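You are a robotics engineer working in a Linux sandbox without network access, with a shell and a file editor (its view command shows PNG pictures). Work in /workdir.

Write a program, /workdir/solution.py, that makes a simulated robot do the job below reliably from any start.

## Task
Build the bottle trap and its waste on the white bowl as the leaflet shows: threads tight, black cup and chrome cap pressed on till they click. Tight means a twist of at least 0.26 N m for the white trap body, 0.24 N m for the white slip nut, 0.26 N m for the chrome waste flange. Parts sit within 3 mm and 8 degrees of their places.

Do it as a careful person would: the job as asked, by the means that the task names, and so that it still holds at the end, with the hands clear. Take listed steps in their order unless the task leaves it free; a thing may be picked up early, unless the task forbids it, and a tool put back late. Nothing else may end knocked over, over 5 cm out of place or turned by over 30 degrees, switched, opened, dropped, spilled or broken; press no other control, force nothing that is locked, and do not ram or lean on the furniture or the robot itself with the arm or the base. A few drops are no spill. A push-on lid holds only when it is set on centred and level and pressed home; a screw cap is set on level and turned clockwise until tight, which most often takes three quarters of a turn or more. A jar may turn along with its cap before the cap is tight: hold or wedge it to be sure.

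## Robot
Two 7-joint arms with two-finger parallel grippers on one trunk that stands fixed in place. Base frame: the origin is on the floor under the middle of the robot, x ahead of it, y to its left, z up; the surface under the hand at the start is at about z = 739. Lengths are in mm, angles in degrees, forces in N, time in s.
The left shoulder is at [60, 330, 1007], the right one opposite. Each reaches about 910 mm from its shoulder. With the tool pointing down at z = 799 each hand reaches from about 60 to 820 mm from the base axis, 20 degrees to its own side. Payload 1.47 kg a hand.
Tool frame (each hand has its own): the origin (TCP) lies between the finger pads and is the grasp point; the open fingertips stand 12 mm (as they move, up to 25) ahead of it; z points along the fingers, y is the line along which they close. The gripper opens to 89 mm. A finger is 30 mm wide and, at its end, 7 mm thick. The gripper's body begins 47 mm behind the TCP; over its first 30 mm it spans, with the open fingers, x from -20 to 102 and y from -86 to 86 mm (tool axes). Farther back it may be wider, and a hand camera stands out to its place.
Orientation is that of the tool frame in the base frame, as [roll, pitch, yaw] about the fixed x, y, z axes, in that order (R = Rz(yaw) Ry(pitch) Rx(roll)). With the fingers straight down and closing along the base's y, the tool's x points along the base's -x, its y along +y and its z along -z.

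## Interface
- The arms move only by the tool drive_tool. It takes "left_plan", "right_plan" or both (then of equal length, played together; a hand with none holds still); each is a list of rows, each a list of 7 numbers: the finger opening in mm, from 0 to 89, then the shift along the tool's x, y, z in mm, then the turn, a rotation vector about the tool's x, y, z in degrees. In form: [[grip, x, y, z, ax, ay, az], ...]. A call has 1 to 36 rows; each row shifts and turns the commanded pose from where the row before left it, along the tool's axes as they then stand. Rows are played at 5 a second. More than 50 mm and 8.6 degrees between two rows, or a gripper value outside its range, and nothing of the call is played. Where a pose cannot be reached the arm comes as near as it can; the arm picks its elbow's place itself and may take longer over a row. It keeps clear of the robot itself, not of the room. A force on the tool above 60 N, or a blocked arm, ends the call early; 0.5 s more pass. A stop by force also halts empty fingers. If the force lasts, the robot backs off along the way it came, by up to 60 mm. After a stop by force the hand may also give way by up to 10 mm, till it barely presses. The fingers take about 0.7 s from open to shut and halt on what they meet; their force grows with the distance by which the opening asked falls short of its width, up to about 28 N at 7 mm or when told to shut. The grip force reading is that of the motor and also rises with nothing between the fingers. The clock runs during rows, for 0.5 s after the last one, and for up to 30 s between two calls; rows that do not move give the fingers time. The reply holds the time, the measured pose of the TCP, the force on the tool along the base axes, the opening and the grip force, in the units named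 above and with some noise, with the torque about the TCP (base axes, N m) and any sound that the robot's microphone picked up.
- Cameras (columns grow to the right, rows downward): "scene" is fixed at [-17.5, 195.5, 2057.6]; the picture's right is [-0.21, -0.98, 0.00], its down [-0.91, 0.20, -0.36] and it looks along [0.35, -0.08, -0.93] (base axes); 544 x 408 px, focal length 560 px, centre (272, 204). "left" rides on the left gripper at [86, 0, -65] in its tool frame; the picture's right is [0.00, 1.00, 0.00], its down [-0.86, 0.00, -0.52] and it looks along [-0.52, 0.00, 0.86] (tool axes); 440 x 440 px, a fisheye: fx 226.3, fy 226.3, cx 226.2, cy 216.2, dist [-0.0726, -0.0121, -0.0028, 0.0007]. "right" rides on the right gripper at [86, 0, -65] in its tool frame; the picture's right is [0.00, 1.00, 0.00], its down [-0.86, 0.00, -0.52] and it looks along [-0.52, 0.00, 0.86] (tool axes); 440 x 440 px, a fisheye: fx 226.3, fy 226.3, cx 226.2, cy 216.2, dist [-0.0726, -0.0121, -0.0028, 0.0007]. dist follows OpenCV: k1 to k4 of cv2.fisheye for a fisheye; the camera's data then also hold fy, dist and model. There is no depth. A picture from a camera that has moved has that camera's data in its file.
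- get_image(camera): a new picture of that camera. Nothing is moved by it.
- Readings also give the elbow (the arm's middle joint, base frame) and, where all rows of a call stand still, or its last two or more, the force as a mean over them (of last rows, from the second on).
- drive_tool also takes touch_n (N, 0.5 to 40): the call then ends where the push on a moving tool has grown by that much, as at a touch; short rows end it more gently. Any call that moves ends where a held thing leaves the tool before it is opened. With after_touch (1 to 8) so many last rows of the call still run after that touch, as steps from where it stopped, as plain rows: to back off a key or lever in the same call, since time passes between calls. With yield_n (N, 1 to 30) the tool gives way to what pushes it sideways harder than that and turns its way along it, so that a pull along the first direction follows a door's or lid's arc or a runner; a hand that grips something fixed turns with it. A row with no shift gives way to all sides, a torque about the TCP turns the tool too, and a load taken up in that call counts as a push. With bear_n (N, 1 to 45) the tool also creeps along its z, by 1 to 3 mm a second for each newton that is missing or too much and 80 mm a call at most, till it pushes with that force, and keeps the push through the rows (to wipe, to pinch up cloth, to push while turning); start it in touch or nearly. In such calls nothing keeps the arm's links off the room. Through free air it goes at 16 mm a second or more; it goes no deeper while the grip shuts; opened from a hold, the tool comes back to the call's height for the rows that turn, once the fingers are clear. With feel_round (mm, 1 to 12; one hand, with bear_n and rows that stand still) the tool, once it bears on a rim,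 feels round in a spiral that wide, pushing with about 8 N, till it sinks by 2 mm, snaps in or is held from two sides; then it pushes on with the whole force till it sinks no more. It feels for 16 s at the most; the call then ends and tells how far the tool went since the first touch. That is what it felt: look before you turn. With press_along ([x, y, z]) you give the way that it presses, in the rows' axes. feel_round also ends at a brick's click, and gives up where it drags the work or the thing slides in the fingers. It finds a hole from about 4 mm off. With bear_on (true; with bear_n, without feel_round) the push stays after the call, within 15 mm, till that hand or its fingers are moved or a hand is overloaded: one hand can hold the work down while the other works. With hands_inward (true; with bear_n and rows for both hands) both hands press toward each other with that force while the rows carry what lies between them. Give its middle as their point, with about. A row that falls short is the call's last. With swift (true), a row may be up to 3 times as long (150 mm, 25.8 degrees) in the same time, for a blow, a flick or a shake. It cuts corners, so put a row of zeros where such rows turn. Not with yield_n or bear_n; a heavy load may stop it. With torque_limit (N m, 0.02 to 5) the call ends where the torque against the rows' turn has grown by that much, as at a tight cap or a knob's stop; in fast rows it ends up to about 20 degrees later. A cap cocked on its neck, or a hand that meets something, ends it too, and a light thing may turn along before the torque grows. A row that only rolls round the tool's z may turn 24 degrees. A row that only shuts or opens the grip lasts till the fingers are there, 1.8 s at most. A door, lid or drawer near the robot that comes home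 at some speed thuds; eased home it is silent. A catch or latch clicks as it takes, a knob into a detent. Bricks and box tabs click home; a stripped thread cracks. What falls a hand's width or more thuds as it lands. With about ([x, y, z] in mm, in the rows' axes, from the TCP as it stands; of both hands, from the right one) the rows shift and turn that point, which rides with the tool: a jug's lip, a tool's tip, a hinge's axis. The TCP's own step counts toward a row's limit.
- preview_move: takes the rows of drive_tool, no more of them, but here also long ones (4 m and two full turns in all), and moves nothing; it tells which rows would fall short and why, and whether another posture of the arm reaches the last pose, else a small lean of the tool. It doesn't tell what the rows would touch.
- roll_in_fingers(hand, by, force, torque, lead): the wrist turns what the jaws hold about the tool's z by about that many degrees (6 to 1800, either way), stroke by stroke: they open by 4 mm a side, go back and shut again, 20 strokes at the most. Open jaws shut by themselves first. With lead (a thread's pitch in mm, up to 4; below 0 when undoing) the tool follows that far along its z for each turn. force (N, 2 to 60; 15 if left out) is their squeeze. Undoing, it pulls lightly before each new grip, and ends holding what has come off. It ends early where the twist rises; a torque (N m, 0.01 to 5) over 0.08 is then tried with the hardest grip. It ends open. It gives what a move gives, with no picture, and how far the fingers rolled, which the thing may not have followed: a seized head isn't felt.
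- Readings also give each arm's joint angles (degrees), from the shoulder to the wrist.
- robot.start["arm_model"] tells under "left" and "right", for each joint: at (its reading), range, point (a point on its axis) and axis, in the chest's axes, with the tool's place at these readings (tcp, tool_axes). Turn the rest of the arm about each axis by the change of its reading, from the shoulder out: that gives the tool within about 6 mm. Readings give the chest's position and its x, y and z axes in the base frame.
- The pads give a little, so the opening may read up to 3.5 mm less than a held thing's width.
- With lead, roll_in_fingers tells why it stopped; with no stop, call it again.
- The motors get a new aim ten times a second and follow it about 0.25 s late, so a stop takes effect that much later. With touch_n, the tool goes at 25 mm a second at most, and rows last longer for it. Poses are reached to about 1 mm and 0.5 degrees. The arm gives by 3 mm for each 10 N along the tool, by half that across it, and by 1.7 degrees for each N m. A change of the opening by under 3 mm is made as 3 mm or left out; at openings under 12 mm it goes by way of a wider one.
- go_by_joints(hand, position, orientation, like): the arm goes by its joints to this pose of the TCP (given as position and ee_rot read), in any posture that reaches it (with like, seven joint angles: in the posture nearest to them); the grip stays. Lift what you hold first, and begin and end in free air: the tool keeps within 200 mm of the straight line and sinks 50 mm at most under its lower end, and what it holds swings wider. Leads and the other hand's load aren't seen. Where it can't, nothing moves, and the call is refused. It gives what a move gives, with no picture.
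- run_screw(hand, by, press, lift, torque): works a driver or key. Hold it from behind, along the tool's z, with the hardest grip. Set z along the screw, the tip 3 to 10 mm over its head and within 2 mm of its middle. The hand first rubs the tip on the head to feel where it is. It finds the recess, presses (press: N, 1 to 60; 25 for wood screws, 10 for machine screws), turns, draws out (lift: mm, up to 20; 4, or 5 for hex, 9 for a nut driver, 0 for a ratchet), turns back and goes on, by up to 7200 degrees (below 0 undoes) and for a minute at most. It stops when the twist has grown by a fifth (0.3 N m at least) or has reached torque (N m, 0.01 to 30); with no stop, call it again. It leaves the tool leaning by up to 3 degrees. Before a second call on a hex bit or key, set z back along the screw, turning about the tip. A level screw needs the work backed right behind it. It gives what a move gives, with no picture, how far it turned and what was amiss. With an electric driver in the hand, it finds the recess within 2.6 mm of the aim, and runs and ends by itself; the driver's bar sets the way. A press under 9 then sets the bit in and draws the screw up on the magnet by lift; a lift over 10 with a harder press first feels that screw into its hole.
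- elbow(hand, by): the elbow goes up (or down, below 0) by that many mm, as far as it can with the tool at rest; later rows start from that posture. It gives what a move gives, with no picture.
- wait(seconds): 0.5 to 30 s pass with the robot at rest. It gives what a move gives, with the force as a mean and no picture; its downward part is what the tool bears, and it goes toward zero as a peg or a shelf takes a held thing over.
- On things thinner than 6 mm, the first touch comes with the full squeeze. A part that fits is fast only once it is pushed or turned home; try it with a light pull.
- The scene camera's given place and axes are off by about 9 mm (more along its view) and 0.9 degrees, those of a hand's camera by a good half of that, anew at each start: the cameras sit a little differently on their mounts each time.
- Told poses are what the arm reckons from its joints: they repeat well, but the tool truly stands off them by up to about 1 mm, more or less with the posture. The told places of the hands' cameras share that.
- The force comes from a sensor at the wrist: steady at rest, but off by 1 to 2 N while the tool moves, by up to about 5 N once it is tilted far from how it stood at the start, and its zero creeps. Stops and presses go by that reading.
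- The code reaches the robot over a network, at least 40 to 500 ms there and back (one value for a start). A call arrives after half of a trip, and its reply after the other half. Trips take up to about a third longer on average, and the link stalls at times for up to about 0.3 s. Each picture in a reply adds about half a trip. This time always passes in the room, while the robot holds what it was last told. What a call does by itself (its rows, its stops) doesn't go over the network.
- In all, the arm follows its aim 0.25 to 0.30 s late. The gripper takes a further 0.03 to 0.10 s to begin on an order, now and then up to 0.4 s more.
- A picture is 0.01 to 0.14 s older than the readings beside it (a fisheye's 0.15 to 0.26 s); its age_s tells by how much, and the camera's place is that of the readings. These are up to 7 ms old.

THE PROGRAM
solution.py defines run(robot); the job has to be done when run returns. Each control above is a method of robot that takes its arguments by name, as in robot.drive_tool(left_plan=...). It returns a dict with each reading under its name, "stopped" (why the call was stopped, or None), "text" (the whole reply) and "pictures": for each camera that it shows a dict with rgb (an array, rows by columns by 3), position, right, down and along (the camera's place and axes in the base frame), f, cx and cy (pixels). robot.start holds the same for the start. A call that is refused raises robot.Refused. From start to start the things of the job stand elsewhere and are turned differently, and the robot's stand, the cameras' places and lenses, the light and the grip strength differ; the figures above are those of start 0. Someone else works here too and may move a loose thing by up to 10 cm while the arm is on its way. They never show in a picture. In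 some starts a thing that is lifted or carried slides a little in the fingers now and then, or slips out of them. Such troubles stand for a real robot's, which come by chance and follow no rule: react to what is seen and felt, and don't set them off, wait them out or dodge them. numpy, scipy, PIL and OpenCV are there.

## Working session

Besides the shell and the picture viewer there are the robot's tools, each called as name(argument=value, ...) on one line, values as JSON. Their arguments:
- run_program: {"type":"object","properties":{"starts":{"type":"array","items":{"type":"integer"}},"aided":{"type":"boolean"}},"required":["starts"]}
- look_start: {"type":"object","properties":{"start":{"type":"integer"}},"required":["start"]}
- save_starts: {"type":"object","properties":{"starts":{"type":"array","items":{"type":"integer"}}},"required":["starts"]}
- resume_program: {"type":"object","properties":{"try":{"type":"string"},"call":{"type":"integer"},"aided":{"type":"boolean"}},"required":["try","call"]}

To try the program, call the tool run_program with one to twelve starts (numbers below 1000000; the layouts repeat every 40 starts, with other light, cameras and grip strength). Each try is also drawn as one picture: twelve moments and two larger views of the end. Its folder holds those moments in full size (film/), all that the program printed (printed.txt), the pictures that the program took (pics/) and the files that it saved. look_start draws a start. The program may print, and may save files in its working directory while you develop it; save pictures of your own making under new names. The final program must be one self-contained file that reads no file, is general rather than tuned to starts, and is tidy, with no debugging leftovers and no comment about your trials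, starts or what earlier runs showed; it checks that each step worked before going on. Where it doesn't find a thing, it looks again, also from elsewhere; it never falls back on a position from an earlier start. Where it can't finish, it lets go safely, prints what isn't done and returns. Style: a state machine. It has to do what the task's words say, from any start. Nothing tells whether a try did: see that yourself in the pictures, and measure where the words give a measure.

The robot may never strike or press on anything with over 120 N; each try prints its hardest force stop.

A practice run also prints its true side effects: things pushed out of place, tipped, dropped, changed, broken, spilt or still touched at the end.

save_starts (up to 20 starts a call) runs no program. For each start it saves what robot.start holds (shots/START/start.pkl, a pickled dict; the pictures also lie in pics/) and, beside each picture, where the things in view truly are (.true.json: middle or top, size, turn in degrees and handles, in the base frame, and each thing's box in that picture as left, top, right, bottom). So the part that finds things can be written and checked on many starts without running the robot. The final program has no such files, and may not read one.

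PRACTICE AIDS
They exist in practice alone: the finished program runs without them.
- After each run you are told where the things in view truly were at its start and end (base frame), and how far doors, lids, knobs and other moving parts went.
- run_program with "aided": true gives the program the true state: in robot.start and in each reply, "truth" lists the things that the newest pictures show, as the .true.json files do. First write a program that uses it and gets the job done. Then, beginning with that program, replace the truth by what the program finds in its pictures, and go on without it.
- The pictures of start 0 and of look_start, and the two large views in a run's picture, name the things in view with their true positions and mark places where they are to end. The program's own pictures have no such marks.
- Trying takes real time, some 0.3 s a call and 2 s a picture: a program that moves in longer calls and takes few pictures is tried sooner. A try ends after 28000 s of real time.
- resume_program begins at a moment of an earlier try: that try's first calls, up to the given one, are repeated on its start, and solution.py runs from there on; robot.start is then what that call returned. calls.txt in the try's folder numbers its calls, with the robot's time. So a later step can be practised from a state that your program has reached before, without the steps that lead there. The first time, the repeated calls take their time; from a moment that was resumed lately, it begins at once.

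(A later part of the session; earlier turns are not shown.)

```bash
cd /workdir; cat src/i_build.py
```

```text
# ------------------------------------------------------- the state machine

HOVER = 16.0
MOST_SETBACKS = 8
MOST_ATTEMPTS = 14
PECKS = [radius * turn(Z * 360 * number / count)[:, 0]
         for radius, count in ((0, 2), (0.9, 5), (1.8, 9), (2.8, 12)) for number in range(count)]


class State(Enum):
    CALIBRATE = auto()
    SURVEY = auto()
    CHOOSE = auto()
    LOCATE = auto()
    GRASP = auto()
    SET_DOWN = auto()
    SET_ON = auto()
    PRESS = auto()
    SCREW = auto()
    AIM_OUTLET = auto()
    CHECK = auto()
    INSPECT = auto()
    RECOVER = auto()
    FINISH = auto()


class Destination(NamedTuple):
    state: State         # that takes a part there
    places: list         # the part's poses to choose from
    way_out: np.ndarray  # the shift by which the hand leaves


class Builder:
    """Each state has a method of its name, which returns the next state or raises a Setback."""

    def __init__(self, robot):
        self.link, self.bench = Link(robot), Bench()
        self.pilot = Pilot(self.link, self.bench)
        self.bowl, _, self.body, _, _, self.nut, self.cup, *_ = self.bench.kit
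        self.arm, self.part, self.views, self.destination = self.pilot.arms[0], self.bench.loose[0], [], None
        self.setbacks, self.attempts, self.surveys, self.is_on_stack = 0, 0, 0, False

    def run(self):
        state = State.CALIBRATE
        while state is not None:
            try:
                state = getattr(self, state.name.lower())()
            except Setback as setback:
                print(f"{state.name}: {setback}")
                self.setbacks += 1
                self.pilot.variety = 0.5 * self.setbacks
                state = State.RECOVER if self.setbacks < MOST_SETBACKS else State.FINISH

    # Getting to know the work place

    def calibrate(self):
        """Finds the bowl, calibrates both arms on it, then finds the board and the leaflet."""
        self.bowl.pose, self.bench.level = None, TABLE + BOARD_THICKNESS
        for arm in self.pilot.arms:
            arm.calibration = Calibration()
            arm.swing_to(arm.home, arm.kinematics.solve(arm.home))
        views = [view for arm in self.pilot.arms for view in self.calibrate_arm(arm)]
        self.bench.board = pose(self.bowl.pose[:3, 3], find_board(views, self.bench.level)[:3, :3]) @ pose(-BOWL_ON_BOARD)
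        self.bench.leaflet = find_leaflet(views, self.bench.board)
        self.bench.peg = apply(self.bench.board, PEG)
        return State.SURVEY

    def calibrate_arm(self, arm):
        """Looks at the bowl from all sides and touches its rim; returns two views of the whole table."""
        known, overviews, views, feet = self.bowl.pose, [], [], []
        for sideways in (300, 100, -100):
            place = [510 + 25 * (self.setbacks % 3), (sideways - 50 * (self.setbacks % 2)) * arm.side, TABLE + 310]
            tool = pose(place, turn(Z * 180) @ DOWN @ turn(Y * 31))
            arm.swing_to(tool, arm.kinematics.solve(tool))
            arm.set_grip(0)
            overviews.append(arm.look())
        arm.calibration.white = np.percentile(overviews[-1].rgb, 85, axis=(0, 1))
        foot = apply(find_board(overviews, self.bench.level), BOWL_ON_BOARD) if known is None else known[:3, 3]
        for distance in (130, 80, 80, 80, 80):
            self.bowl.pose, self.bench.level = pose(foot), foot[2]
            views.append(self.pilot.look_at(arm, foot + Z * self.bowl.shape.height, distance, views[-2:]))
            arm.calibration.mount = np.eye(4)
            feet.append(find_bowl(self.bowl, views[-1], foot))
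            if feet[-1] is None:
                raise Setback("the bowl isn't to be seen")
            foot = guess_mount(views, feet)
        _, foot = fit_mount(self.bowl, views + overviews, foot, 9)
        self.bowl.pose, self.bench.level = pose(foot), foot[2]
        error = Z * self.press_home(self.bowl, [arm], 22)
        arm.calibration.mount = shifted(arm.calibration.mount, error @ views[0].told[:3, :3])
        score, foot = fit_mount(self.bowl, views + overviews, foot + error, 0)
        if score < 0.72 - 0.05 * self.setbacks or (known is not None and norm(foot - known[:3, 3]) > 8):
            raise Setback(f"the {arm.name} camera's views of the bowl don't agree")
        self.bowl.pose = pose(foot) if known is None else known
        self.bench.level = self.bowl.pose[2, 3]
        arm.calibration.offset = self.bowl.pose[:3, 3] - foot
        arm.settle()
        self.pilot.park(arm)
        return overviews[:2]

    def survey(self):
        """Looks over the board for all loose parts; when that is repeated, also farther round it."""
        length, width = BOARD_HALF
        places = [(0.2, -0.5), (0.2, 0.5), (0.62, 0.5), (0.62, -0.5), (1.05, -0.5), (1.05, 0.5)]
        if self.surveys:
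            places += [(1.5, 0.7), (1.5, -0.7), (0.9, -1.2), (0.3, -1.2), (0.9, 1.3), (1.4, 1.6), (1.9, 0)]
        views = []
        for arm in (self.arm, self.arm.mate):
            eyes = [(-arm.side * x * length, y * width, 240 + 20 * (self.surveys % 3)) for x, y in places]
            views += self.pilot.look_down(arm, apply(self.bench.board, eyes))
        reach = np.array([width + 110, length + 150]) + 250 * bool(self.surveys)
        taken = self.bench.sites([self.bowl])
        for part, where in find_parts(self.bench.loose, views, self.bench.board[:3, 3], reach, taken).items():
            part.pose = where
        self.surveys += 1
        missing = [part for part in self.bench.loose if part.pose is None]
        self.is_on_stack = self.part in missing
        if missing and (self.surveys == 1 or self.is_on_stack):
            raise Setback(f"the {missing[0].name} isn't to be seen")
        return State.CHOOSE

    def choose(self):
        """Takes the leaflet's next part, or first one that stands where the body's outlet will sweep."""
        if not self.bench.loose:
            return State.FINISH
        self.part, self.is_on_stack = self.bench.loose[0], False
        if self.part.pose is None:
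            return State.SURVEY
        if self.part is self.body:
            self.part = next(filter(self.is_in_the_way, self.bench.loose[1:]), self.body)
        return State.LOCATE

    def is_in_the_way(self, part):
        if part.pose is None:
            return False
        skin = part.skin - self.bowl.pose[:3, 3]
        return np.any((skin[:, 2] > 52) & (norm(skin[:, :2]) < 68))

    # Fetching a part

    def look_round(self, point, distance):
        views = [self.pilot.look_at(self.arm, point, distance)]
        return views + [self.pilot.look_at(self.arm, point, distance, views)]

    def locate(self):
        """Looks at the part from close by; if it has gone, searches round there."""
        part, level = self.part, self.bench.level
        plan = self.plan_grasp()
        self.arm = plan[1] if plan else self.pilot.nearer(part.middle)
        self.views = self.look_round(part.middle, 65 + part.shape.extent)
        score, where = refine(part, self.views, part.pose, level)
        if score > CERTAIN and self.is_at(part, where, self.views[-1]):
            part.pose = where
            return State.GRASP
        taken = self.bench.sites(other for other in self.bench.kit if other is not part)
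        for views in (self.views, self.views[-1:]):
            found = find_parts([part], views, np.array([*part.middle[:2], level]), (130, 130), taken)
            if found and self.is_at(part, found[part], self.views[-1]):
                moved = apart(found[part], part.pose)[0] > 25 or len(views) == 1
                part.pose = found[part]
                if moved:
                    raise Setback(f"the {part.name} has moved")
                return State.GRASP
        part.pose = None
        raise Setback(f"the {part.name} has gone")

    def is_at(self, part, where, view):
        score, seen = rated_fit(part, [view], where, (1.5, 1.5, 0, 0, 0, 0), 3, self.hiders(part))
        return score > POSSIBLE and apart(seen, where)[0] < 3

    def destinations(self):
        """Where the part may go next, the best first."""
        part = self.part
        if part is self.bench.loose[0]:
            yield Destination(State.SET_ON, [self.bench.on_stack(part.rest, yaw) for yaw in AZIMUTHS],
                              Z * max(part.entry + HOVER - part.rest, 35))
        yield from self.resting_places(part.pose)

    def resting_places(self, origin):
        """Free places on the board for the part to stand at and, if it is lying, to lie at."""
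        part = self.part
        spots = self.bench.free_spots(part, origin[:3, 3])
        lying = next(tilt for tilt in (*part.tilts, 90) if tilt > 40)
        for tilts in [[0], [lying, -lying]][:1 + (tilt_of(origin) > 40)]:
            attitudes = [part.shape.resting(tilt) for tilt in tilts]
            yield Destination(State.SET_DOWN, [pose(spot, turn(Z * yaw)) @ attitude for spot in spots
                                               for yaw in AZIMUTHS[::2] for attitude in attitudes], Z * STAND_OFF)

    def way_up(self):
        if self.is_on_stack:
            return Z * max(STAND_OFF, self.bench.level + self.part.entry + HOVER - self.part.pose[2, 3])
        return STAND_OFF * (self.part.pose[:3, 2] if tilt_of(self.part.pose) < 30 else Z)

    def way_aside(self):
        return np.zeros(3) if self.is_on_stack else self.bench.way_aside(self.part)

    def plan_grasp(self):
        """A grasp that suits both where the part lies and where it goes: that destination, the arm and its load."""
        part, work = self.part, [self.part, *self.bench.stack]
        way_up, way_aside = self.way_up(), self.way_aside()
        for destination in self.destinations():
            state, places, way_out = destination
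            least, plan = np.inf, None
            ways = [(hold, lean) for hold in part.holds for lean in hold.leans]
            for (rank, (hold, lean)), arm in itertools.product(enumerate(ways), self.pilot.arms):
                penalty = 0.3 * rank * part.pose[2, 2] ** 2 + 0.4 * (arm is not self.arm)
                tools = [tool for tool in (part.pose @ hold.tool(azimuth, lean) for azimuth in AZIMUTHS)
                         if penalty < least and tool[2, 2] < -0.3 and abs(tool[2, 1]) < 0.45]
                gaps = hold.clear, hold.width
                room = Room(self.bench, arm, gaps, work if self.is_on_stack else [part])
                if way_aside.any():
                    tools = [tool for tool in tools if room.cost(shifted(tool, way_aside), way_up) < np.inf]
                cost, tool = self.pilot.best(room, tools, way_up)
                if penalty + cost < least:
                    room = Room(self.bench, arm, gaps, work if state is State.SET_ON else (), [part])
                    in_tool = inverse(tool) @ part.pose
                    grasp = hold.tool(90, lean) if part.shape.is_round else inverse(in_tool)
                    cost += penalty + self.pilot.best(room, places @ grasp, way_out)[0]
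                    if cost < least:
                        least, plan = cost, (destination, arm, Load(part, hold, part.pose, grasp, in_tool))
            if plan:
                return plan
        return None

    def grasp(self):
        """Makes sure that the part is still there, takes it and lifts it."""
        self.count_attempt()
        plan = self.plan_grasp()
        if plan is None:
            self.part.pose = None
            raise Setback(f"there is no way to take the {self.part.name}")
        self.destination, arm, load = plan
        self.arm, part, hold, way_up = arm, self.part, load.hold, self.way_up()
        self.pilot.approach(arm, part.pose @ inverse(load.in_tool), way_up, max(hold.clear, 40))
        view = arm.look()
        if not self.is_on_stack:
            if not self.is_at(part, part.pose, view):
                raise Setback(f"the {part.name} has moved")
            where = refine(part, [*self.views, view], part.pose, self.bench.level)[1]
            part.pose = pose(where[:3, 3], swing(part.pose[:3, 2], where[:3, 2]) @ part.pose[:3, :3])
        arm.set_grip(hold.clear)
        arm.reach_in(part.pose @ inverse(load.in_tool))
        arm.set_grip(hold.grip)
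        load.in_tool = inverse(arm.tool) @ part.pose
        load.in_tool[1, 3] -= apply(load.in_tool, Z * hold.height)[1]
        if not arm.has(hold):
            arm.set_grip(hold.clear)
            raise Setback(f"the fingers have missed the {part.name}")
        way_aside = self.way_aside()
        arm.load, part.pose, self.is_on_stack, self.link.clicks = load, None, False, 0
        if way_aside.any():
            arm.move(shifted(arm.aim, Z * 5), 3)
            arm.move(shifted(arm.aim, way_aside), 8)
        arm.back_out()
        self.see_load(arm.look())
        return self.destination.state

    def see_load(self, view):
        """Measures how the part sits in the fingers."""
        arm, part, load = self.arm, self.part, self.arm.load
        if not arm.has(load.hold):
            arm.load = None
            raise Setback(f"the {part.name} has slipped out")
        guess, closing = arm.tool @ load.in_tool, arm.tool[:3, 1]
        across = unit(np.cross(closing, Z))
        axes = np.column_stack([across, closing, np.cross(across, closing)])
        score, where = rated_fit(part, [view], guess, (1, 0.3, 0.4, 0.3, 1.5, 0.3), 4, axes=axes)
        for reach in (7, 14):
            slid_score, slid = rated_fit(part, [view], guess, (6, 0.5, 6, 1, 10, 1), reach, axes=axes)
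            if slid_score > score + (0.04 if apart(slid, where)[0] > 3 else 0.08):
                score, where = slid_score, slid
        if score < LIKELY - 0.03 * self.setbacks:
            load.slack = part.shape.extent
            raise Setback(f"the {part.name} isn't seen in the fingers")
        load.in_tool = inverse(arm.tool) @ where

    def carry(self, destinations, lift):
        """Takes the load to above the first destination that it can reach; returns the tool's pose down there."""
        arm, load = self.arm, self.arm.load
        for state, places, way_out in destinations:
            room = Room(self.bench, arm, (load.hold.clear, load.hold.width), self.bench.stack * (state is State.SET_ON))
            cost, tool = self.pilot.best(room, places @ load.grasp, way_out)
            if cost < np.inf:
                self.pilot.approach(arm, tool, Z * lift)
                arm.retreat = tool[:3, 3] + way_out, Z
                return tool
        raise Setback(f"there is no way to put down the {self.part.name}")

    def let_go(self):
        arm, load = self.arm, self.arm.load
        self.part.pose, arm.load = arm.tool @ load.in_tool, None
        arm.set_grip(load.hold.clear)
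        arm.back_out()

    def set_down(self):
        """Puts the part on a free spot of the board, or else back, to take it anew from there."""
        arm, load = self.arm, self.arm.load
        back = Destination(State.SET_DOWN, [load.origin], Z * STAND_OFF)
        destinations = [*self.resting_places(load.origin)][::-1 if load.slack else 1] + [back]
< truncated lines 300-326 >
...Setback(f"the {support.name} is no longer seen at its place")
            lined_up = pose(self.bench.on_stack(part.entry + HOVER)[:3, 3], upright(held))
            if max(apart(held, lined_up)) < 2.5:
                break
            arm.move(lined_up @ inverse(load.in_tool), 10)
        arm.move(shifted(lined_up, Z * (4 - HOVER)) @ inverse(load.in_tool), 6)
        self.lower()
        if part.press and part.home < part.rest:
            arm.set_grip(load.hold.grip - load.hold.ease)
            tool = arm.aim
            arm.bear(14, tool)
            arm.bear(0, tool)
        self.is_on_stack, part.turned = True, 0.0
        self.let_go()
        if part.home == part.rest:
            return State.CHECK
        return State.PRESS if part.press else State.SCREW

    def lower(self):
        """Lowers the load to its rest; where it catches, pecks round that place."""
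        arm, part = self.arm, self.part
        centre, lowest, misses = arm.aim, np.inf, 0
        floor = self.bench.level + arm.aim[2, 3] - (arm.aim @ arm.load.in_tool)[2, 3]
        while misses < len(PECKS):
            x, y, _ = centre[:3, 3] + PECKS[misses]
            if misses > 1:
                arm.play([shifted(arm.aim, Z * 2), pose([x, y, arm.aim[2, 3] + 2], centre[:3, :3])])
            arm.feel(pose([x, y, floor + part.rest - 3], centre[:3, :3]), force=7 if misses else 4)
            height = arm.tool[2, 3] - floor
            if height < part.rest + (1.3 if misses < 6 else 3.0):
                return
            if height < lowest - 2.5:
                centre, lowest, misses = pose([x, y, 0], centre[:3, :3]), height, 0
            misses += 1
        raise Setback(f"the {part.name} doesn't go on")

    def hiders(self, part):
        return [(other.shape, other.pose) for other in self.bench.stack if other is not part]

    def press(self):
        """Presses the part home."""
        part = self.part
        excess = self.press_home(part, self.pilot.arms, 5)
        if part.clicks and not self.link.clicks:
            raise Setback(f"the {part.name} hasn't clicked")
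        if not -2.5 < excess < 2.0:
            raise Setback(f"the {part.name} stands {excess:.1f} mm off its place")
        return State.CHECK

    def press_home(self, part, arms, beyond):
        """Presses on a part, harder and harder till it is home; returns how far above that it stands."""
        hold, way_out = part.press, self.bench.way_over(part, part.press)
        arm, tool = self.plan_press(part, arms, way_out)
        self.arm = arm
        self.pilot.approach(arm, tool, way_out, hold.grip)
        arm.settle()
        arm.move(pose([*tool[:2, 3], arm.aim[2, 3] - 5], tool[:3, :3]))
        excess = np.inf
        for force in part.forces:
            was_home, excess = excess < 1.2, self.press_with(force, hold, tool, beyond)
            if excess < -beyond or (self.link.clicks if part.clicks else was_home and excess < 1.2):
                break
        arm.bear(0, tool)
        arm.set_grip(arm.gap + 12 if arm.gap > hold.grip + 3 else hold.clear)
        arm.back_out()
        if excess < -beyond:
            raise Setback(f"the hand has passed by the {part.name}")
        return excess

    def plan_press(self, part, arms, way_out):
        """The arm and the pose to press with. The fingers close across the way that a loaded arm drifts."""
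        hold, plans = part.press, []
        for arm, (rank, lean) in itertools.product(arms, enumerate(hold.leans)):
            penalty = rank + (arm is not self.arm)
            if penalty < min(plans, key=first, default=[np.inf])[0]:
                tools = [self.bench.on_stack(part.home) @ hold.tool(azimuth, lean) for azimuth in AZIMUTHS]
                tools = [tool for tool in tools if abs(tool[:3, 1] @ arm.outward(tool[:3, 3])) < 0.3]
                room = Room(self.bench, arm, [hold.grip], self.bench.stack, [part])
                cost, tool = self.pilot.best(room, tools, way_out)
                plans.append((cost + penalty, arm, tool))
        cost, arm, tool = min(plans, key=first)
        if cost == np.inf:
            raise Setback(f"there is no way to press on the {part.name}")
        return arm, tool

    def press_with(self, force, hold, tool, beyond):
        """Follows a part down with some force, as long as it gives way; returns how far above a pose that ends."""
        arm, excess = self.arm, np.inf
        for _ in range(8):
            if arm.read("contact_force")[2] < 4 and not arm.feel(shifted(tool, -Z * beyond)):
                return -np.inf
            before = arm.tool[2, 3]
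            met = arm.bear(force, tool)
            excess = arm.tool[2, 3] + hold.give * met - tool[2, 3]
            if excess < -beyond or (met > 0.6 * force and (excess < 1.2 or before - arm.tool[2, 3] < 2)):
                break
        return excess

    def screw(self):
        """Screws the part tight."""
        wrench = Wrench(self.pilot, self.part)
        self.arm = wrench.arm
        try:
            is_tight = self.screw_body(wrench) if self.part is self.body else self.screw_held(wrench)
        finally:
            wrench.release()
        if not is_tight:
            raise Setback(f"the {self.part.name} doesn't get tight")
        return State.CHECK

    def screw_body(self, wrench):
        """The bowl is pressed to the board, and at last wedged. The barrel, by the outlet, takes the final twist."""
        helper = wrench.arm.mate
        wedge = self.plan_wedge(wrench, helper)
        azimuth = wrench.middle + 12 + (0 if wedge is None else wrap(heading(-wedge[:3, 2]) - wrench.middle))
        wrench.descend()
        if not self.body.turned:
            wrench.turn(self.outlet_past(azimuth + 245 + THREAD_TURN) - 360, 26)
        wrench.run_on(22, 50)
        wrench.turn(max(self.outlet_past(azimuth + 188) - 10, 0))
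        wrench.go_round(azimuth + wrap(self.outlet_past(azimuth + 198)))
        if wedge is None or self.setbacks % 3 == 2:
            wrench.change_hold(BODY_COLLAR)
            return wrench.nip(54, 40)
        wrench.change_hold(BODY_BARREL)
        wrench.bear(0)
        outward = unit(-wedge[:3, 2] * [1, 1, 0])
        self.pilot.approach(helper, wedge, -STAND_OFF * wedge[:3, 2], WEDGE_GAP, alone=False)
        helper.reach_in(shifted(wedge, 7 * outward))
        try:
            if not helper.feel(shifted(wedge, -8 * outward)):
                raise Setback("the hand that wedges hasn't met the bowl")
            wrench.bear(12)
            helper.move(helper.loaded(helper.tool, 26, outward), 3)
            is_tight = wrench.nip(12, 32)
        finally:
            helper.move(shifted(wedge, 7 * outward), 5)
        self.pilot.park(helper)
        return is_tight

    def plan_wedge(self, wrench, helper):
        """The pose at which the other hand jams the bowl in its holder, if possible well off the turning arm."""
        posture = wrench.arm.kinematics.solve(wrench.seat @ BODY_BARREL.tool(wrench.middle, wrench.lean))
        room = Room(self.bench, helper, [WEDGE_GAP], gone=[self.body, *self.bench.stack],
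                    obstacles=wrench.arm.kinematics.hull(wrench.arm.joints if posture is None else posture))
        for angles in (np.arange(72, 145, 8), np.arange(32, 72, 8)):
            sides = wrench.middle + wrench.arm.side * angles
            wedges = [self.bench.on_stack(0) @ wedge_pose(side, lean) for side in sides for lean in (42, 38)
                      if wrench.low + 23 < side < wrench.high - 11]
            if (wedge := self.pilot.best(room, wedges, back=STAND_OFF)[1]) is not None:
                return wedge
        return None

    def screw_held(self, wrench):
        """The other hand holds against: the body's outlet for the nut, the cup for the flange."""
        helper = wrench.arm.mate
        if self.part is self.nut:
            hold, tools = OUTLET_HOLD, self.outlet_grasps(self.body.pose)
        else:
            hold, tools = CUP_HOLD, [self.cup.pose @ CUP_HOLD.tool(yaw, *CUP_HOLD.leans) for yaw in AZIMUTHS]
        room = Room(self.bench, helper, (hold.clear, hold.width), [self.part, *self.bench.stack])
        tool = self.pilot.choose("hold against", room, self.off_the_turning_arm(tools), back=STAND_OFF)
        self.pilot.approach(helper, tool, -STAND_OFF * tool[:3, 2], hold.clear, alone=False)
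        try:
            helper.reach_in(tool)
            helper.set_grip(0)
            if not helper.has(hold):
                raise Setback("the hand that holds against has no grip")
            wrench.descend()
            wrench.run_on(6, 90)
            is_tight = wrench.nip(4, 90)
            wrench.release()
        finally:
            helper.set_grip(hold.clear)
        self.pilot.park(helper)
        return is_tight

    def off_the_turning_arm(self, tools):
        """Those poses at which the hand that holds against comes from its own side of the stack."""
        arm = self.pilot.nearer(self.bowl.middle)
        ahead = heading(arm.outward(self.bowl.middle))
        return [tool for tool in tools if 85 < arm.side * (heading(tool[:3, 2]) - ahead) % 360 < 200]

    def outlet_grasps(self, body_pose):
        return self.off_the_turning_arm(body_pose @ OUTLET.frame @ OUTLET_HOLD.tool(180, lean)
                                        for lean in OUTLET_HOLD.leans)

    def outlet_past(self, direction):
        """How far the outlet has to turn clockwise to point in a direction."""
        return (heading(self.body.pose[:3, 0]) - direction) % 360

    def turn_due(self):
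        """How far the outlet has to turn: to the hand that holds against the nut, and after that along the board."""
        if self.part is not self.body:
            angle = self.outlet_past(heading(self.bench.board[:3, 0]))
            return angle if abs(wrap(angle)) > 4 else 0
        helper = self.pilot.nearer(self.bowl.middle).mate
        room = Room(self.bench, helper, [OUTLET_HOLD.clear], gone=self.bench.kit[:self.bench.kit.index(self.cup)])
        tools = [tool for yaw in AZIMUTHS for tool in self.outlet_grasps(self.bench.on_stack(self.body.home, yaw))]
        least, tool = self.pilot.best(room, tools, back=STAND_OFF)
        if self.pilot.best(room, self.outlet_grasps(self.body.pose), back=STAND_OFF)[0] <= least + 1.5:
            return 0
        return self.outlet_past(heading(-tool[:3, 2]))

    def aim_outlet(self):
        """Turns the whole stack, always clockwise so that no thread comes loose."""
        self.count_attempt()
        angle, wrench = self.turn_due(), Wrench(self.pilot, self.part)
        aimed = self.body.pose @ pose(rotation=turn(-Z * angle))
        try:
            wrench.descend()
            wrench.turn(angle)
        finally:
            wrench.release()
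        self.body.pose = aimed
        return State.CHECK

    # Checking, and coping

    def find_on_stack(self, heights):
        """Looks for the part on the stack's axis, near some heights; returns how sure that is, and its pose."""
        part = self.part
        top = max(part.home + part.shape.height, self.bench.highest.home + self.bench.highest.shape.height)
        self.views = self.look_round(self.bench.on_stack(top)[:3, 3], 55)
        if part.twist and not self.see_outlet():
            return 0.0, part.pose
        yaw = heading(self.body.pose[:3, 0]) if part.twist else 0
        return max((rated_fit(part, self.views, self.bench.on_stack(height, yaw), (1.5, 1.5, 3, 2, 2, 0),
                              hiders=self.hiders(part)) for height in heights), key=first)

    def see_outlet(self):
        """Tells if the body's outlet is seen on the stack, and notes its direction."""
        barrel, seat = Shape(self.body.shape.lathes[0]), self.bench.on_stack(self.body.home)
        if self.part is self.body:  # wedging the bowl can shift the board
            seen, score = fit_pose(barrel, self.views, seat, (3, 3, 2, 0, 0, 0), 9, self.hiders(self.body))
            if score > LIKELY:
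                seat[:2, 3] = seen[:2, 3]
                for built in self.bench.stack:
                    built.pose[:2, 3] = seen[:2, 3]
        score, yaw = find_outlet(self.views, seat, [*self.hiders(self.body), (barrel, seat)])
        if score > LIKELY:
            self.body.pose = self.bench.on_stack(self.body.home, yaw)
        return score > LIKELY

    def check(self):
        """Sees that the part sits at its place, and notes where exactly that is."""
        part = self.part
        score, where = self.find_on_stack([part.home])
        excess = where[2, 3] - self.bench.level - part.home
        if score < LIKELY or not -4 < excess < 2 + 0.15 * self.setbacks or tilt_of(where) > 4 + 0.5 * self.setbacks:
            raise Setback(f"the {part.name} isn't seen at its place")
        part.pose = pose([*apply(where, 2 * part.shape.middle)[:2], self.bench.level + part.home], upright(where))
        if part.twist and self.turn_due():
            return State.AIM_OUTLET
        self.bench.stack.append(part)
        self.setbacks, self.attempts, self.surveys, self.pilot.variety, self.is_on_stack = 0, 0, 0, 0.0, False
        return State.CHOOSE

    def count_attempt(self):
        """Keeps the states from going round in a circle."""
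        self.attempts += 1
        if self.attempts > MOST_ATTEMPTS:
            raise Setback(f"there is no progress with the {self.part.name}")

    def inspect(self):
        """Finds out what has become of a part that was left on the stack."""
        part = self.part
        score, where = self.find_on_stack(np.arange(part.home, part.entry + 6, 6))
        if score < LIKELY + 0.02 * self.setbacks:
            part.pose = None
            return State.CHOOSE
        part.pose = where
        is_seated = where[2, 3] - self.bench.level < part.rest + 3 and tilt_of(where) < 8
        if part.press:
            return State.PRESS if is_seated else State.GRASP
        return State.SCREW if part.turned or (is_seated and self.setbacks % 2 == 0) else State.GRASP

    def recover(self):
        """Draws the hands back and picks the state to go on with."""
        for arm in self.pilot.arms:
            arm.back_out()
        if self.bench.board is None:
            return State.CALIBRATE
        if self.arm.load:
            return State.SET_DOWN
        return State.INSPECT if self.is_on_stack else State.CHOOSE

    def finish(self):
        """Puts down what is still held, takes the hands away and tells how far the job got."""
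        steps = [self.set_down] * bool(self.arm.load) + [partial(self.pilot.park, arm) for arm in self.pilot.arms]
        for step in steps:
            try:
                step()
            except Setback as setback:
                print(f"FINISH: {setback}")
        missing = ", ".join(part.name for part in self.bench.loose)
        print(f"Not done, not built in: {missing}." if missing else "The bottle trap is built.")


def run(robot):
    Builder(robot).run()
```

```bash
cd /workdir; sed -n 296,330p src/i_build.py; cat src/h_wrench.py src/f_arm.py
```

```text
        """Puts the part on a free spot of the board, or else back, to take it anew from there."""
        arm, load = self.arm, self.arm.load
        back = Destination(State.SET_DOWN, [load.origin], Z * STAND_OFF)
        destinations = [*self.resting_places(load.origin)][::-1 if load.slack else 1] + [back]
        place = self.carry(destinations, STAND_OFF + load.slack) @ inverse(load.grasp)
        held = arm.aim @ load.in_tool
        tool = pose(place[:3, 3], swing(held[:3, 2], place[:3, 2]) @ held[:3, :3]) @ inverse(load.in_tool)
        arm.move(shifted(tool, Z * (22 + load.slack)), 14)
        for _ in range(2):
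            if not arm.feel(shifted(tool, -Z * 4)) or arm.tool[2, 3] < tool[2, 3] + 4 + load.slack:
                self.let_go()
                return State.CHOOSE
        load.slack += self.part.shape.extent / 2
        raise Setback(f"something is under the {self.part.name}")

    # Building it in

    def set_on(self):
        """Lines the part up with the stack by sight, lowers it by touch and lets go."""
        arm, part, load, support = self.arm, self.part, self.arm.load, self.bench.highest
        self.carry([self.destination], part.entry + HOVER - part.rest)
        for _ in range(3):
            view = arm.look()
            self.see_load(view)
            held = arm.tool @ load.in_tool
            seen, score = fit_pose(support.shape, [view], support.pose, (0.7, 0.7, 0.3, 0, 0, 0), 4,
                                   [(part.shape, held), *self.hiders(support)])
            if score > LIKELY:
                support.pose[:2, 3] = seen[:2, 3]
            elif 0 < score < 0.3 - 0.02 * self.setbacks:
                raise Setback(f"the {support.name} is no longer seen at its place")
            lined_up = pose(self.bench.on_stack(part.entry + HOVER)[:3, 3], upright(held))
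            if max(apart(held, lined_up)) < 2.5:
                break
            arm.move(lined_up @ inverse(load.in_tool), 10)
# ---------------------------------------------------------------- screwing

class Wrench:
    """An arm that turns a part about the stack's axis, stroke by stroke. Angles count clockwise."""

    def __init__(self, pilot, part):
        self.part, self.hold, self.seat = part, part.twist, pilot.bench.on_stack(part.home)
        self.arm = pilot.nearer(pilot.bench.stack[0].middle)
        self.room = Room(pilot.bench, self.arm, [self.hold.clear], [part, *pilot.bench.stack])
        self.way_out = pilot.bench.way_over(part, self.hold)
        self.middle = heading(-self.arm.outward(self.seat[:3, 3]))
        self.lean, self.low, self.high = max(map(self._span, self.hold.leans), key=lambda span: span[2] - span[1])
        if self.high - self.low < 35:
            raise Setback(f"there is no room to turn the {part.name}")
        self.azimuth, self.push, self.zero = self.high, None, 0.0
        pilot.approach(self.arm, self.seat @ self.hold.tool(self.azimuth, self.lean), self.way_out, self.hold.clear)

    def _span(self, lean):
        """A lean, with the lowest and the highest azimuth between which the hand can turn at it."""
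        def possible(azimuth):
            return self.room.cost(self.seat @ self.hold.tool(azimuth, lean), self.way_out) < 12

        ways = [self.middle + sense * np.arange(0, 97 if lean else 145, 8) for sense in (-1, 1)]
        return lean, *([self.middle, *itertools.takewhile(possible, way)][-1] for way in ways)

    def place(self, ahead=0.0):
        """The tool's pose now, or some degrees further on."""
        height = np.interp(self.part.turned + ahead, [0, THREAD_TURN], [self.part.rest - self.part.home, 0])
        return shifted(self.seat, Z * height) @ self.hold.tool(self.azimuth - ahead, self.lean)

    def twist(self):
        """The torque about the axis, in N m."""
        lever = (self.arm.tool[:3, 3] - self.seat[:3, 3]) / 1000
        return (self.arm.read("wrist_torque") + np.cross(lever, self.arm.read("contact_force")))[2] - self.zero

    def descend(self):
        self.arm.reach_in(self.place())

    def change_hold(self, hold):
        self.release()
        self.hold = hold
        self.arm.set_grip(hold.clear)
        self.descend()

    def release(self):
        if self.push is not None:
            self.arm.bear(0, self.place())
            self.arm.set_grip(self.hold.clear)
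            self.push = None

    def go_round(self, azimuth):
        """Takes the open hand round the part to an azimuth."""
        self.release()
        angle = self.azimuth - azimuth
        if abs(angle) > 0.5 and self.lean:
            self.arm.play([self.place(step) for step in self._steps(angle, 8)])
        elif abs(angle) > 0.5:
            self.arm.roll(angle)
        self.azimuth = azimuth

    @staticmethod
    def _steps(angle, rate):
        return np.linspace(0, angle, int(abs(angle) / rate + 1.999))[1:]

    def bear(self, push):
        """Grips the part and bears down on it with some force."""
        if self.push is None:
            self.zero += self.twist()
            self.arm.set_grip(0)
            self.push = 0
            if not self.arm.has(self.hold):
                raise Setback(f"the fingers have missed the {self.part.name}")
        if push != self.push:
            self.arm.move(self.arm.loaded(self.place(), push), 4)
            self.push = push

    def turn(self, angle, push=0, rate=8.0, **guard):
        """Turns the part while bearing down on it; tells if the guard ended that."""
        while abs(angle) > 1:
            start, end = (self.high, self.low)[::int(np.sign(angle))]
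            if (self.azimuth - end) * np.sign(angle) < min(abs(angle), 30):
                self.go_round(start)
            self.bear(push)
            stroke = min(angle, self.azimuth - end, key=abs)
            ending = self.arm.play([self.arm.loaded(self.place(step), push) for step in self._steps(stroke, rate)],
                                   **guard)
            if ending != "done":
                stroke = stroke / 2 + wrap(self.azimuth - heading(self.arm.tool[:3, 1]) + 90 - stroke / 2)
                self.push = 0
            angle, self.azimuth = angle - stroke, self.azimuth - stroke
            self.part.turned = max(self.part.turned + stroke, 0)
            self.part.pose = turned(self.part.pose, turn(-Z * stroke), self.seat[:3, 3])
            if ending == "felt":
                return True
        return False

    def run_on(self, push, beyond):
        """Screws the part on, slowly near the thread's end, till the twist rises or some way beyond that end."""
        drift = 0.006 * self.lean  # of the torque reading, as a leaning hand goes round
        if not self.turn(max(THREAD_TURN - 60 - self.part.turned, 0), push, torque_limit=0.15 + drift):
            self.turn(max(THREAD_TURN - self.part.turned, 0) + beyond, push, 2.5, torque_limit=0.1 + drift / 2)
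        elif self.part.turned < THREAD_TURN / 2:
            self.turn(-self.part.turned - 45, push)
            raise Setback(f"the thread of the {self.part.name} has jammed")

    def nip(self, push, most):
        """Tightens in small steps till the twist is ample or the fingers slip; tells if the part is tight."""
        twists, steady = [0, 0], [0]
        while most > 0 and steady[-1] < self.part.torque + 0.11 and max(steady[:-6], default=0) < self.part.torque + 0.04:
            step = 1.5 if twists[-1] > 0.12 else 3.0
            self.turn(step, push)
            twists.append(self.twist())
            steady.append(min(twists[-2:]))
            most -= step
        return max(steady) > self.part.torque + 0.02


# -------------------------------------------------------------------- arms

MOST_GIVE = 38.0


class Setback(Exception):
    """A step didn't work out."""


class Refusal(Setback):
    """The robot has refused a call, and nothing has moved."""


class Link:
    """The robot's controls, with their latest readings and the number of clicks heard."""

    def __init__(self, robot):
        self.robot, self.readings, self.clicks = robot, robot.start, 0

    def call(self, control, **arguments):
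        try:
            reply = getattr(self.robot, control)(**arguments)
        except self.robot.Refused as refusal:
            raise Refusal(f"{control} was refused: {refusal}") from refusal
        if "left_position" in reply:
            self.readings = reply
        self.clicks += any(line.startswith("heard") and ("snap" in line or "click" in line)
                           for line in reply["text"].splitlines())
        return reply


class Kinematics:
    """An arm's joints, for postures with the elbow up."""

    STIFFNESS = np.array([1.5, 1.5, 1.0, 1.0, 1.0, 0.8, 0.8]) * 1e6

    def __init__(self, model, chest):
        self.rest = np.array(model["at"])
        self.low, self.high = np.array(model["range"]).T
        self.points = apply(chest, model["point"])
        self.axes = unit(model["axis"]) @ chest[:3, :3].T
        axes = Rotation.from_matrix(np.transpose(model["tool_axes"])).as_matrix()
        self.tool = chest @ pose(model["tcp"], axes)
        self.shoulder = self.points[0]

    def forward(self, joints):
        """The tool's pose, and each joint's place and axis."""
        rotation, shift, points, axes = np.eye(3), np.zeros(3), [], []
        for point, axis, angle in zip(self.points, self.axes, joints - self.rest):
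            points.append(rotation @ point + shift)
            axes.append(rotation @ axis)
            rotation = rotation @ turn(axis * angle)
            shift = points[-1] - rotation @ point
        return pose(shift, rotation) @ self.tool, np.array(points), np.array(axes)

    def limbs(self, joints):
        """The wrist and the forearm as balls: their centres and radii."""
        tool, points, _ = self.forward(joints)
        centres = np.vstack([apply(tool, np.outer([-190, -220, -250], Z)), np.linspace(points[6], points[5], 4)[1:],
                             np.linspace(points[5], points[3], 9)[1:]])
        return centres, np.where(np.arange(len(centres)) < 3, 46, 62)

    def hull(self, joints):
        """Groups of points that wrap the wrist and the forearm."""
        ball = unit(np.mgrid[-1:2, -1:2, -1:2].reshape(3, -1).T)
        return [centre + radius * ball for centre, radius in zip(*self.limbs(joints))]

    def give(self, joints, force):
        """The shift and the turn by which the tool yields to a force."""
        tool, points, axes = self.forward(joints)
        levers, along = tool[:3, 3] - points, tool[:3, 2]
        bends = axes * (np.sum(np.cross(levers, force) * axes, axis=1) / self.STIFFNESS)[:, None]
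        shift = np.cross(bends, levers).sum(axis=0) + 0.15 * (force + along * (force @ along))
        return shift, np.degrees(bends.sum(axis=0))

    def strain(self, joints, margin=0):
        """How awkward a posture is; infinite near a joint's limit or the trunk, stretched out, or with a low wrist."""
        tool, points, _ = self.forward(joints)
        wrist, rise = points[5] - self.shoulder, points[5, 2] - tool[2, 3]
        spare = min(*joints - self.low, *self.high - joints, abs(joints[5]))
        if min(spare - 8, 642 - norm(wrist), norm(wrist[:2]) - 220, wrist[0] - 146, rise + 30) < margin:
            return np.inf
        excesses = [(norm(wrist) - 560) / 50, (300 - norm(wrist[:2])) / 50, (220 - wrist[0]) / 50,
                    (joints[0] - 45) / 25, abs(joints[4]) / 80, (30 - abs(joints[5])) / 15, 0.7 * (joints[5] < 0),
                    (joints[5] - 100) / 30, abs(joints[6]) / 140]
        return np.sum(np.maximum(excesses, 0) ** 2)

    def solve(self, target, seed=None):
        """Joint angles for a pose, near a seed if there is one; or None."""
        wrist, sense = apply(target, -247 * Z) - self.shoulder, np.sign(self.axes[0, 2])
        if norm(wrist) > 755:
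            return None
        roll = wrap(heading(swing(target[:3, 2], -Z) @ target[:3, 0]) - heading(wrist))
        joints = np.array([sense * heading(wrist), 20, 0, 90, 0, 70, -sense * roll] if seed is None else seed)
        free = [0, 1, 3, 4, 5, 6]
        for _ in range(25):
            tool, points, axes = self.forward(joints)
            error = np.r_[(target[:3, 3] - tool[:3, 3]) / 5, turn_vector(target @ inverse(tool))]
            if norm(error) < 0.05:
                if seed is None:
                    flipped = joints * [1, 1, 1, 1, 1, -1, 1] + [0, 0, 0, 0, 180, 0, 180]
                    seed = joints = min(wrap(joints), wrap(flipped), key=self.strain)
                return joints if self.strain(joints) < np.inf and np.abs(joints - seed).max() < 30 else None
            slopes = np.hstack([np.cross(axes, tool[:3, 3] - points) * np.radians(1) / 5, axes])[free]
            step = np.linalg.solve(slopes @ slopes.T + 1e-3 * np.eye(6), slopes @ error)
            joints[free] += step * min(1, 25 / np.abs(step).max())
            joints[3] = max(joints[3], 35)
        return None


class Arm:
    """One arm: its readings, the pose that it was last told, what it carries, and its camera."""

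    def __init__(self, link, name):
        self.link, self.name = link, name
        start = link.robot.start
        chest = pose(start["chest position"], np.transpose(start["chest axes"]))
        self.kinematics = Kinematics(start["arm_model"][name], chest)
        self.calibration = Calibration()
        self.side = np.sign(self.kinematics.shoulder[1])
        self.home = pose(self.kinematics.shoulder + [300, 110 * self.side, 80], turn(Z * (180 + 20 * self.side)) @ DOWN)
        self.aim, self.grip = self.tool, WIDEST
        self.mate, self.load, self.retreat = None, None, None

    def read(self, what):
        return np.array(self.link.readings[f"{self.name}_{what}"], float)

    @property
    def told_tool(self):
        return pose(self.read("position"), Rotation.from_euler("xyz", self.read("ee_rot"), degrees=True).as_matrix())

    @property
    def tool(self):
        return shifted(self.told_tool, self.calibration.offset)

    @property
    def joints(self):
        return self.read("joint angles")

    @property
    def gap(self):
        return float(self.read("finger_gap"))

    def hull(self):
        """Groups of points that wrap the hand, the wrist and the forearm."""
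        shares = np.mgrid[0:1:5j, 0:1:5j, 0:1:6j].reshape(3, -1).T
        hand = [apply(self.tool, low + shares * (high - low)) for low, high in hand_boxes(self.gap)]
        return hand + self.kinematics.hull(self.joints)

    def has(self, hold):
        return abs(self.gap - hold.width) < 4

    def outward(self, point):
        return unit((point - self.kinematics.shoulder) * [1, 1, 0])

    def _ending(self, reply, is_feeling=False):
        """How a move ended: "done", "felt" at the touch or twist asked for, or "lost" as a thing left the tool."""
        stopped = reply["stopped"] or ""
        short = apart(self.aim, self.tool)[0] if "out of reach" in reply["text"] else 0
        for arm in (self, self.mate) if stopped else (self,) if short else ():
            arm.aim = arm.tool
        if "left the tool" in stopped:
            return "lost"
        if "asked" in stopped or (is_feeling and "its limit" in stopped):
            return "felt"
        if stopped or short > 20:
            raise Setback(f"the {self.name} arm didn't get there: {stopped or 'out of reach'}")
        return "done"

    def play(self, poses, **guard):
        """Plays one row for each pose, and tells how that ended."""
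        for start in range(0, len(poses), 36):
            rows = []
            for target in poses[start:start + 36]:
                step = inverse(self.aim) @ target
                shift, twist = step[:3, 3].round(1), turn_vector(step).round(1)
                rows.append([float(value) for value in (self.grip, *shift, *twist)])
                self.aim = self.aim @ pose(shift, turn(twist))
            reply = self.link.call("drive_tool", **{f"{self.name}_plan": rows}, **guard)
            ending = self._ending(reply, "touch_n" in guard)
            if ending != "done":
                return ending
        return "done"

    def move(self, target, step=30.0, **guard):
        """Moves straight to a pose; tells if the guard ended the move."""
        for _ in range(6):
            distance, angle = apart(self.aim, target)
            count = int(max(distance / step, angle / 8.2)) + 1
            ending = self.play([between(self.aim, target, (row + 1) / count) for row in range(count)], **guard)
            if ending != "lost":
                return ending == "felt"
        raise Setback(f"the {self.name} arm is stopped again and again")

    def feel(self, target, step=2.2, force=4):
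        """Moves slowly toward a pose; tells if it touched something on the way."""
        return self.move(target, step, touch_n=force)

    def reach_in(self, target):
        """Moves slowly to a pose at which the open fingers are round a part."""
        if self.feel(target, 5) and self.feel(target) and apart(self.tool, target)[0] > 3.5:
            raise Setback(f"the {self.name} hand has met something on its way")

    def roll(self, angle):
        count = int(abs(angle) / 23) + 1
        self.play([self.aim @ pose(rotation=turn(Z * angle * (row + 1) / count)) for row in range(count)])

    def back_out(self):
        """Draws the arm back from its work, the way it came."""
        if self.retreat is not None:
            (place, direction), self.retreat = self.retreat, None
            distance = (place - self.aim[:3, 3]) @ direction
            if distance > 1:
                self.move(shifted(self.aim, distance * direction), 14)

    def swing_to(self, target, joints):
        """Goes to a pose and posture with all joints turning steadily; a wide arc is taken in halves."""
        postures = np.linspace(self.joints, joints, 9)
        poses = np.array([self.kinematics.forward(posture)[0] for posture in postures])
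        way = poses[:, :3, 3]
        is_short = np.abs(joints - self.joints).max() < 20
        if norm(way - np.linspace(way[0], way[-1], 9)).max() < 140 and way[:, 2].min() > min(way[::8, 2]) - 35:
            try:
                return self._swing(target, joints)
            except Refusal:
                if is_short:
                    raise
        self.swing_to(poses[4], postures[4])
        return self.swing_to(target, joints)

    def _swing(self, target, joints):
        angles = Rotation.from_matrix(target[:3, :3]).as_euler("xyz", degrees=True)
        for _ in range(3):
            reply = self.link.call("go_by_joints", hand=self.name, orientation=angles.tolist(), like=joints.tolist(),
                                   position=(target[:3, 3] - self.calibration.offset).tolist())
            self.aim = target
            if self._ending(reply) != "lost" and np.abs(joints - self.joints).max() < 30:
                return
        raise Setback(f"the {self.name} arm doesn't take the posture that it is told")

    def loaded(self, target, push, against=Z):
        """The aim that keeps the tool at a pose while it pushes against some direction."""
        shift, bend = self.kinematics.give(self.joints, against)
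        push = min(push, MOST_GIVE / norm(shift))
        return pose(target[:3, 3] - push * shift, turn(-push * bend) @ target[:3, :3])

    def bear(self, push, tool):
        """Pushes down from where it is, keeping over a pose; returns the force that it meets."""
        self.move(self.loaded(pose([*tool[:2, 3], self.tool[2, 3]], tool[:3, :3]), push), 4)
        if push >= FULL_FORCE and self.read("contact_force")[2] < 43:
            along = unit(self.aim[:3, 3] - self.tool[:3, 3]) @ self.aim[:3, :3]
            self.play([self.aim] * 4, bear_n=45, press_along=along.tolist())
        return self.read("contact_force")[2]

        if opening != self.grip:
            self.grip = opening
            self.move(self.aim)

    def settle(self):
        """Lets the unloaded arm come to rest; later moves are reckoned from where it then stands."""
        self.link.call("wait", seconds=0.5)
        self.aim = self.tool

    def look(self):
        self.settle()
        picture = self.link.call("get_image", camera=self.name)["pictures"][self.name]
        return View(picture, self.told_tool, self.gap, self.calibration)
```

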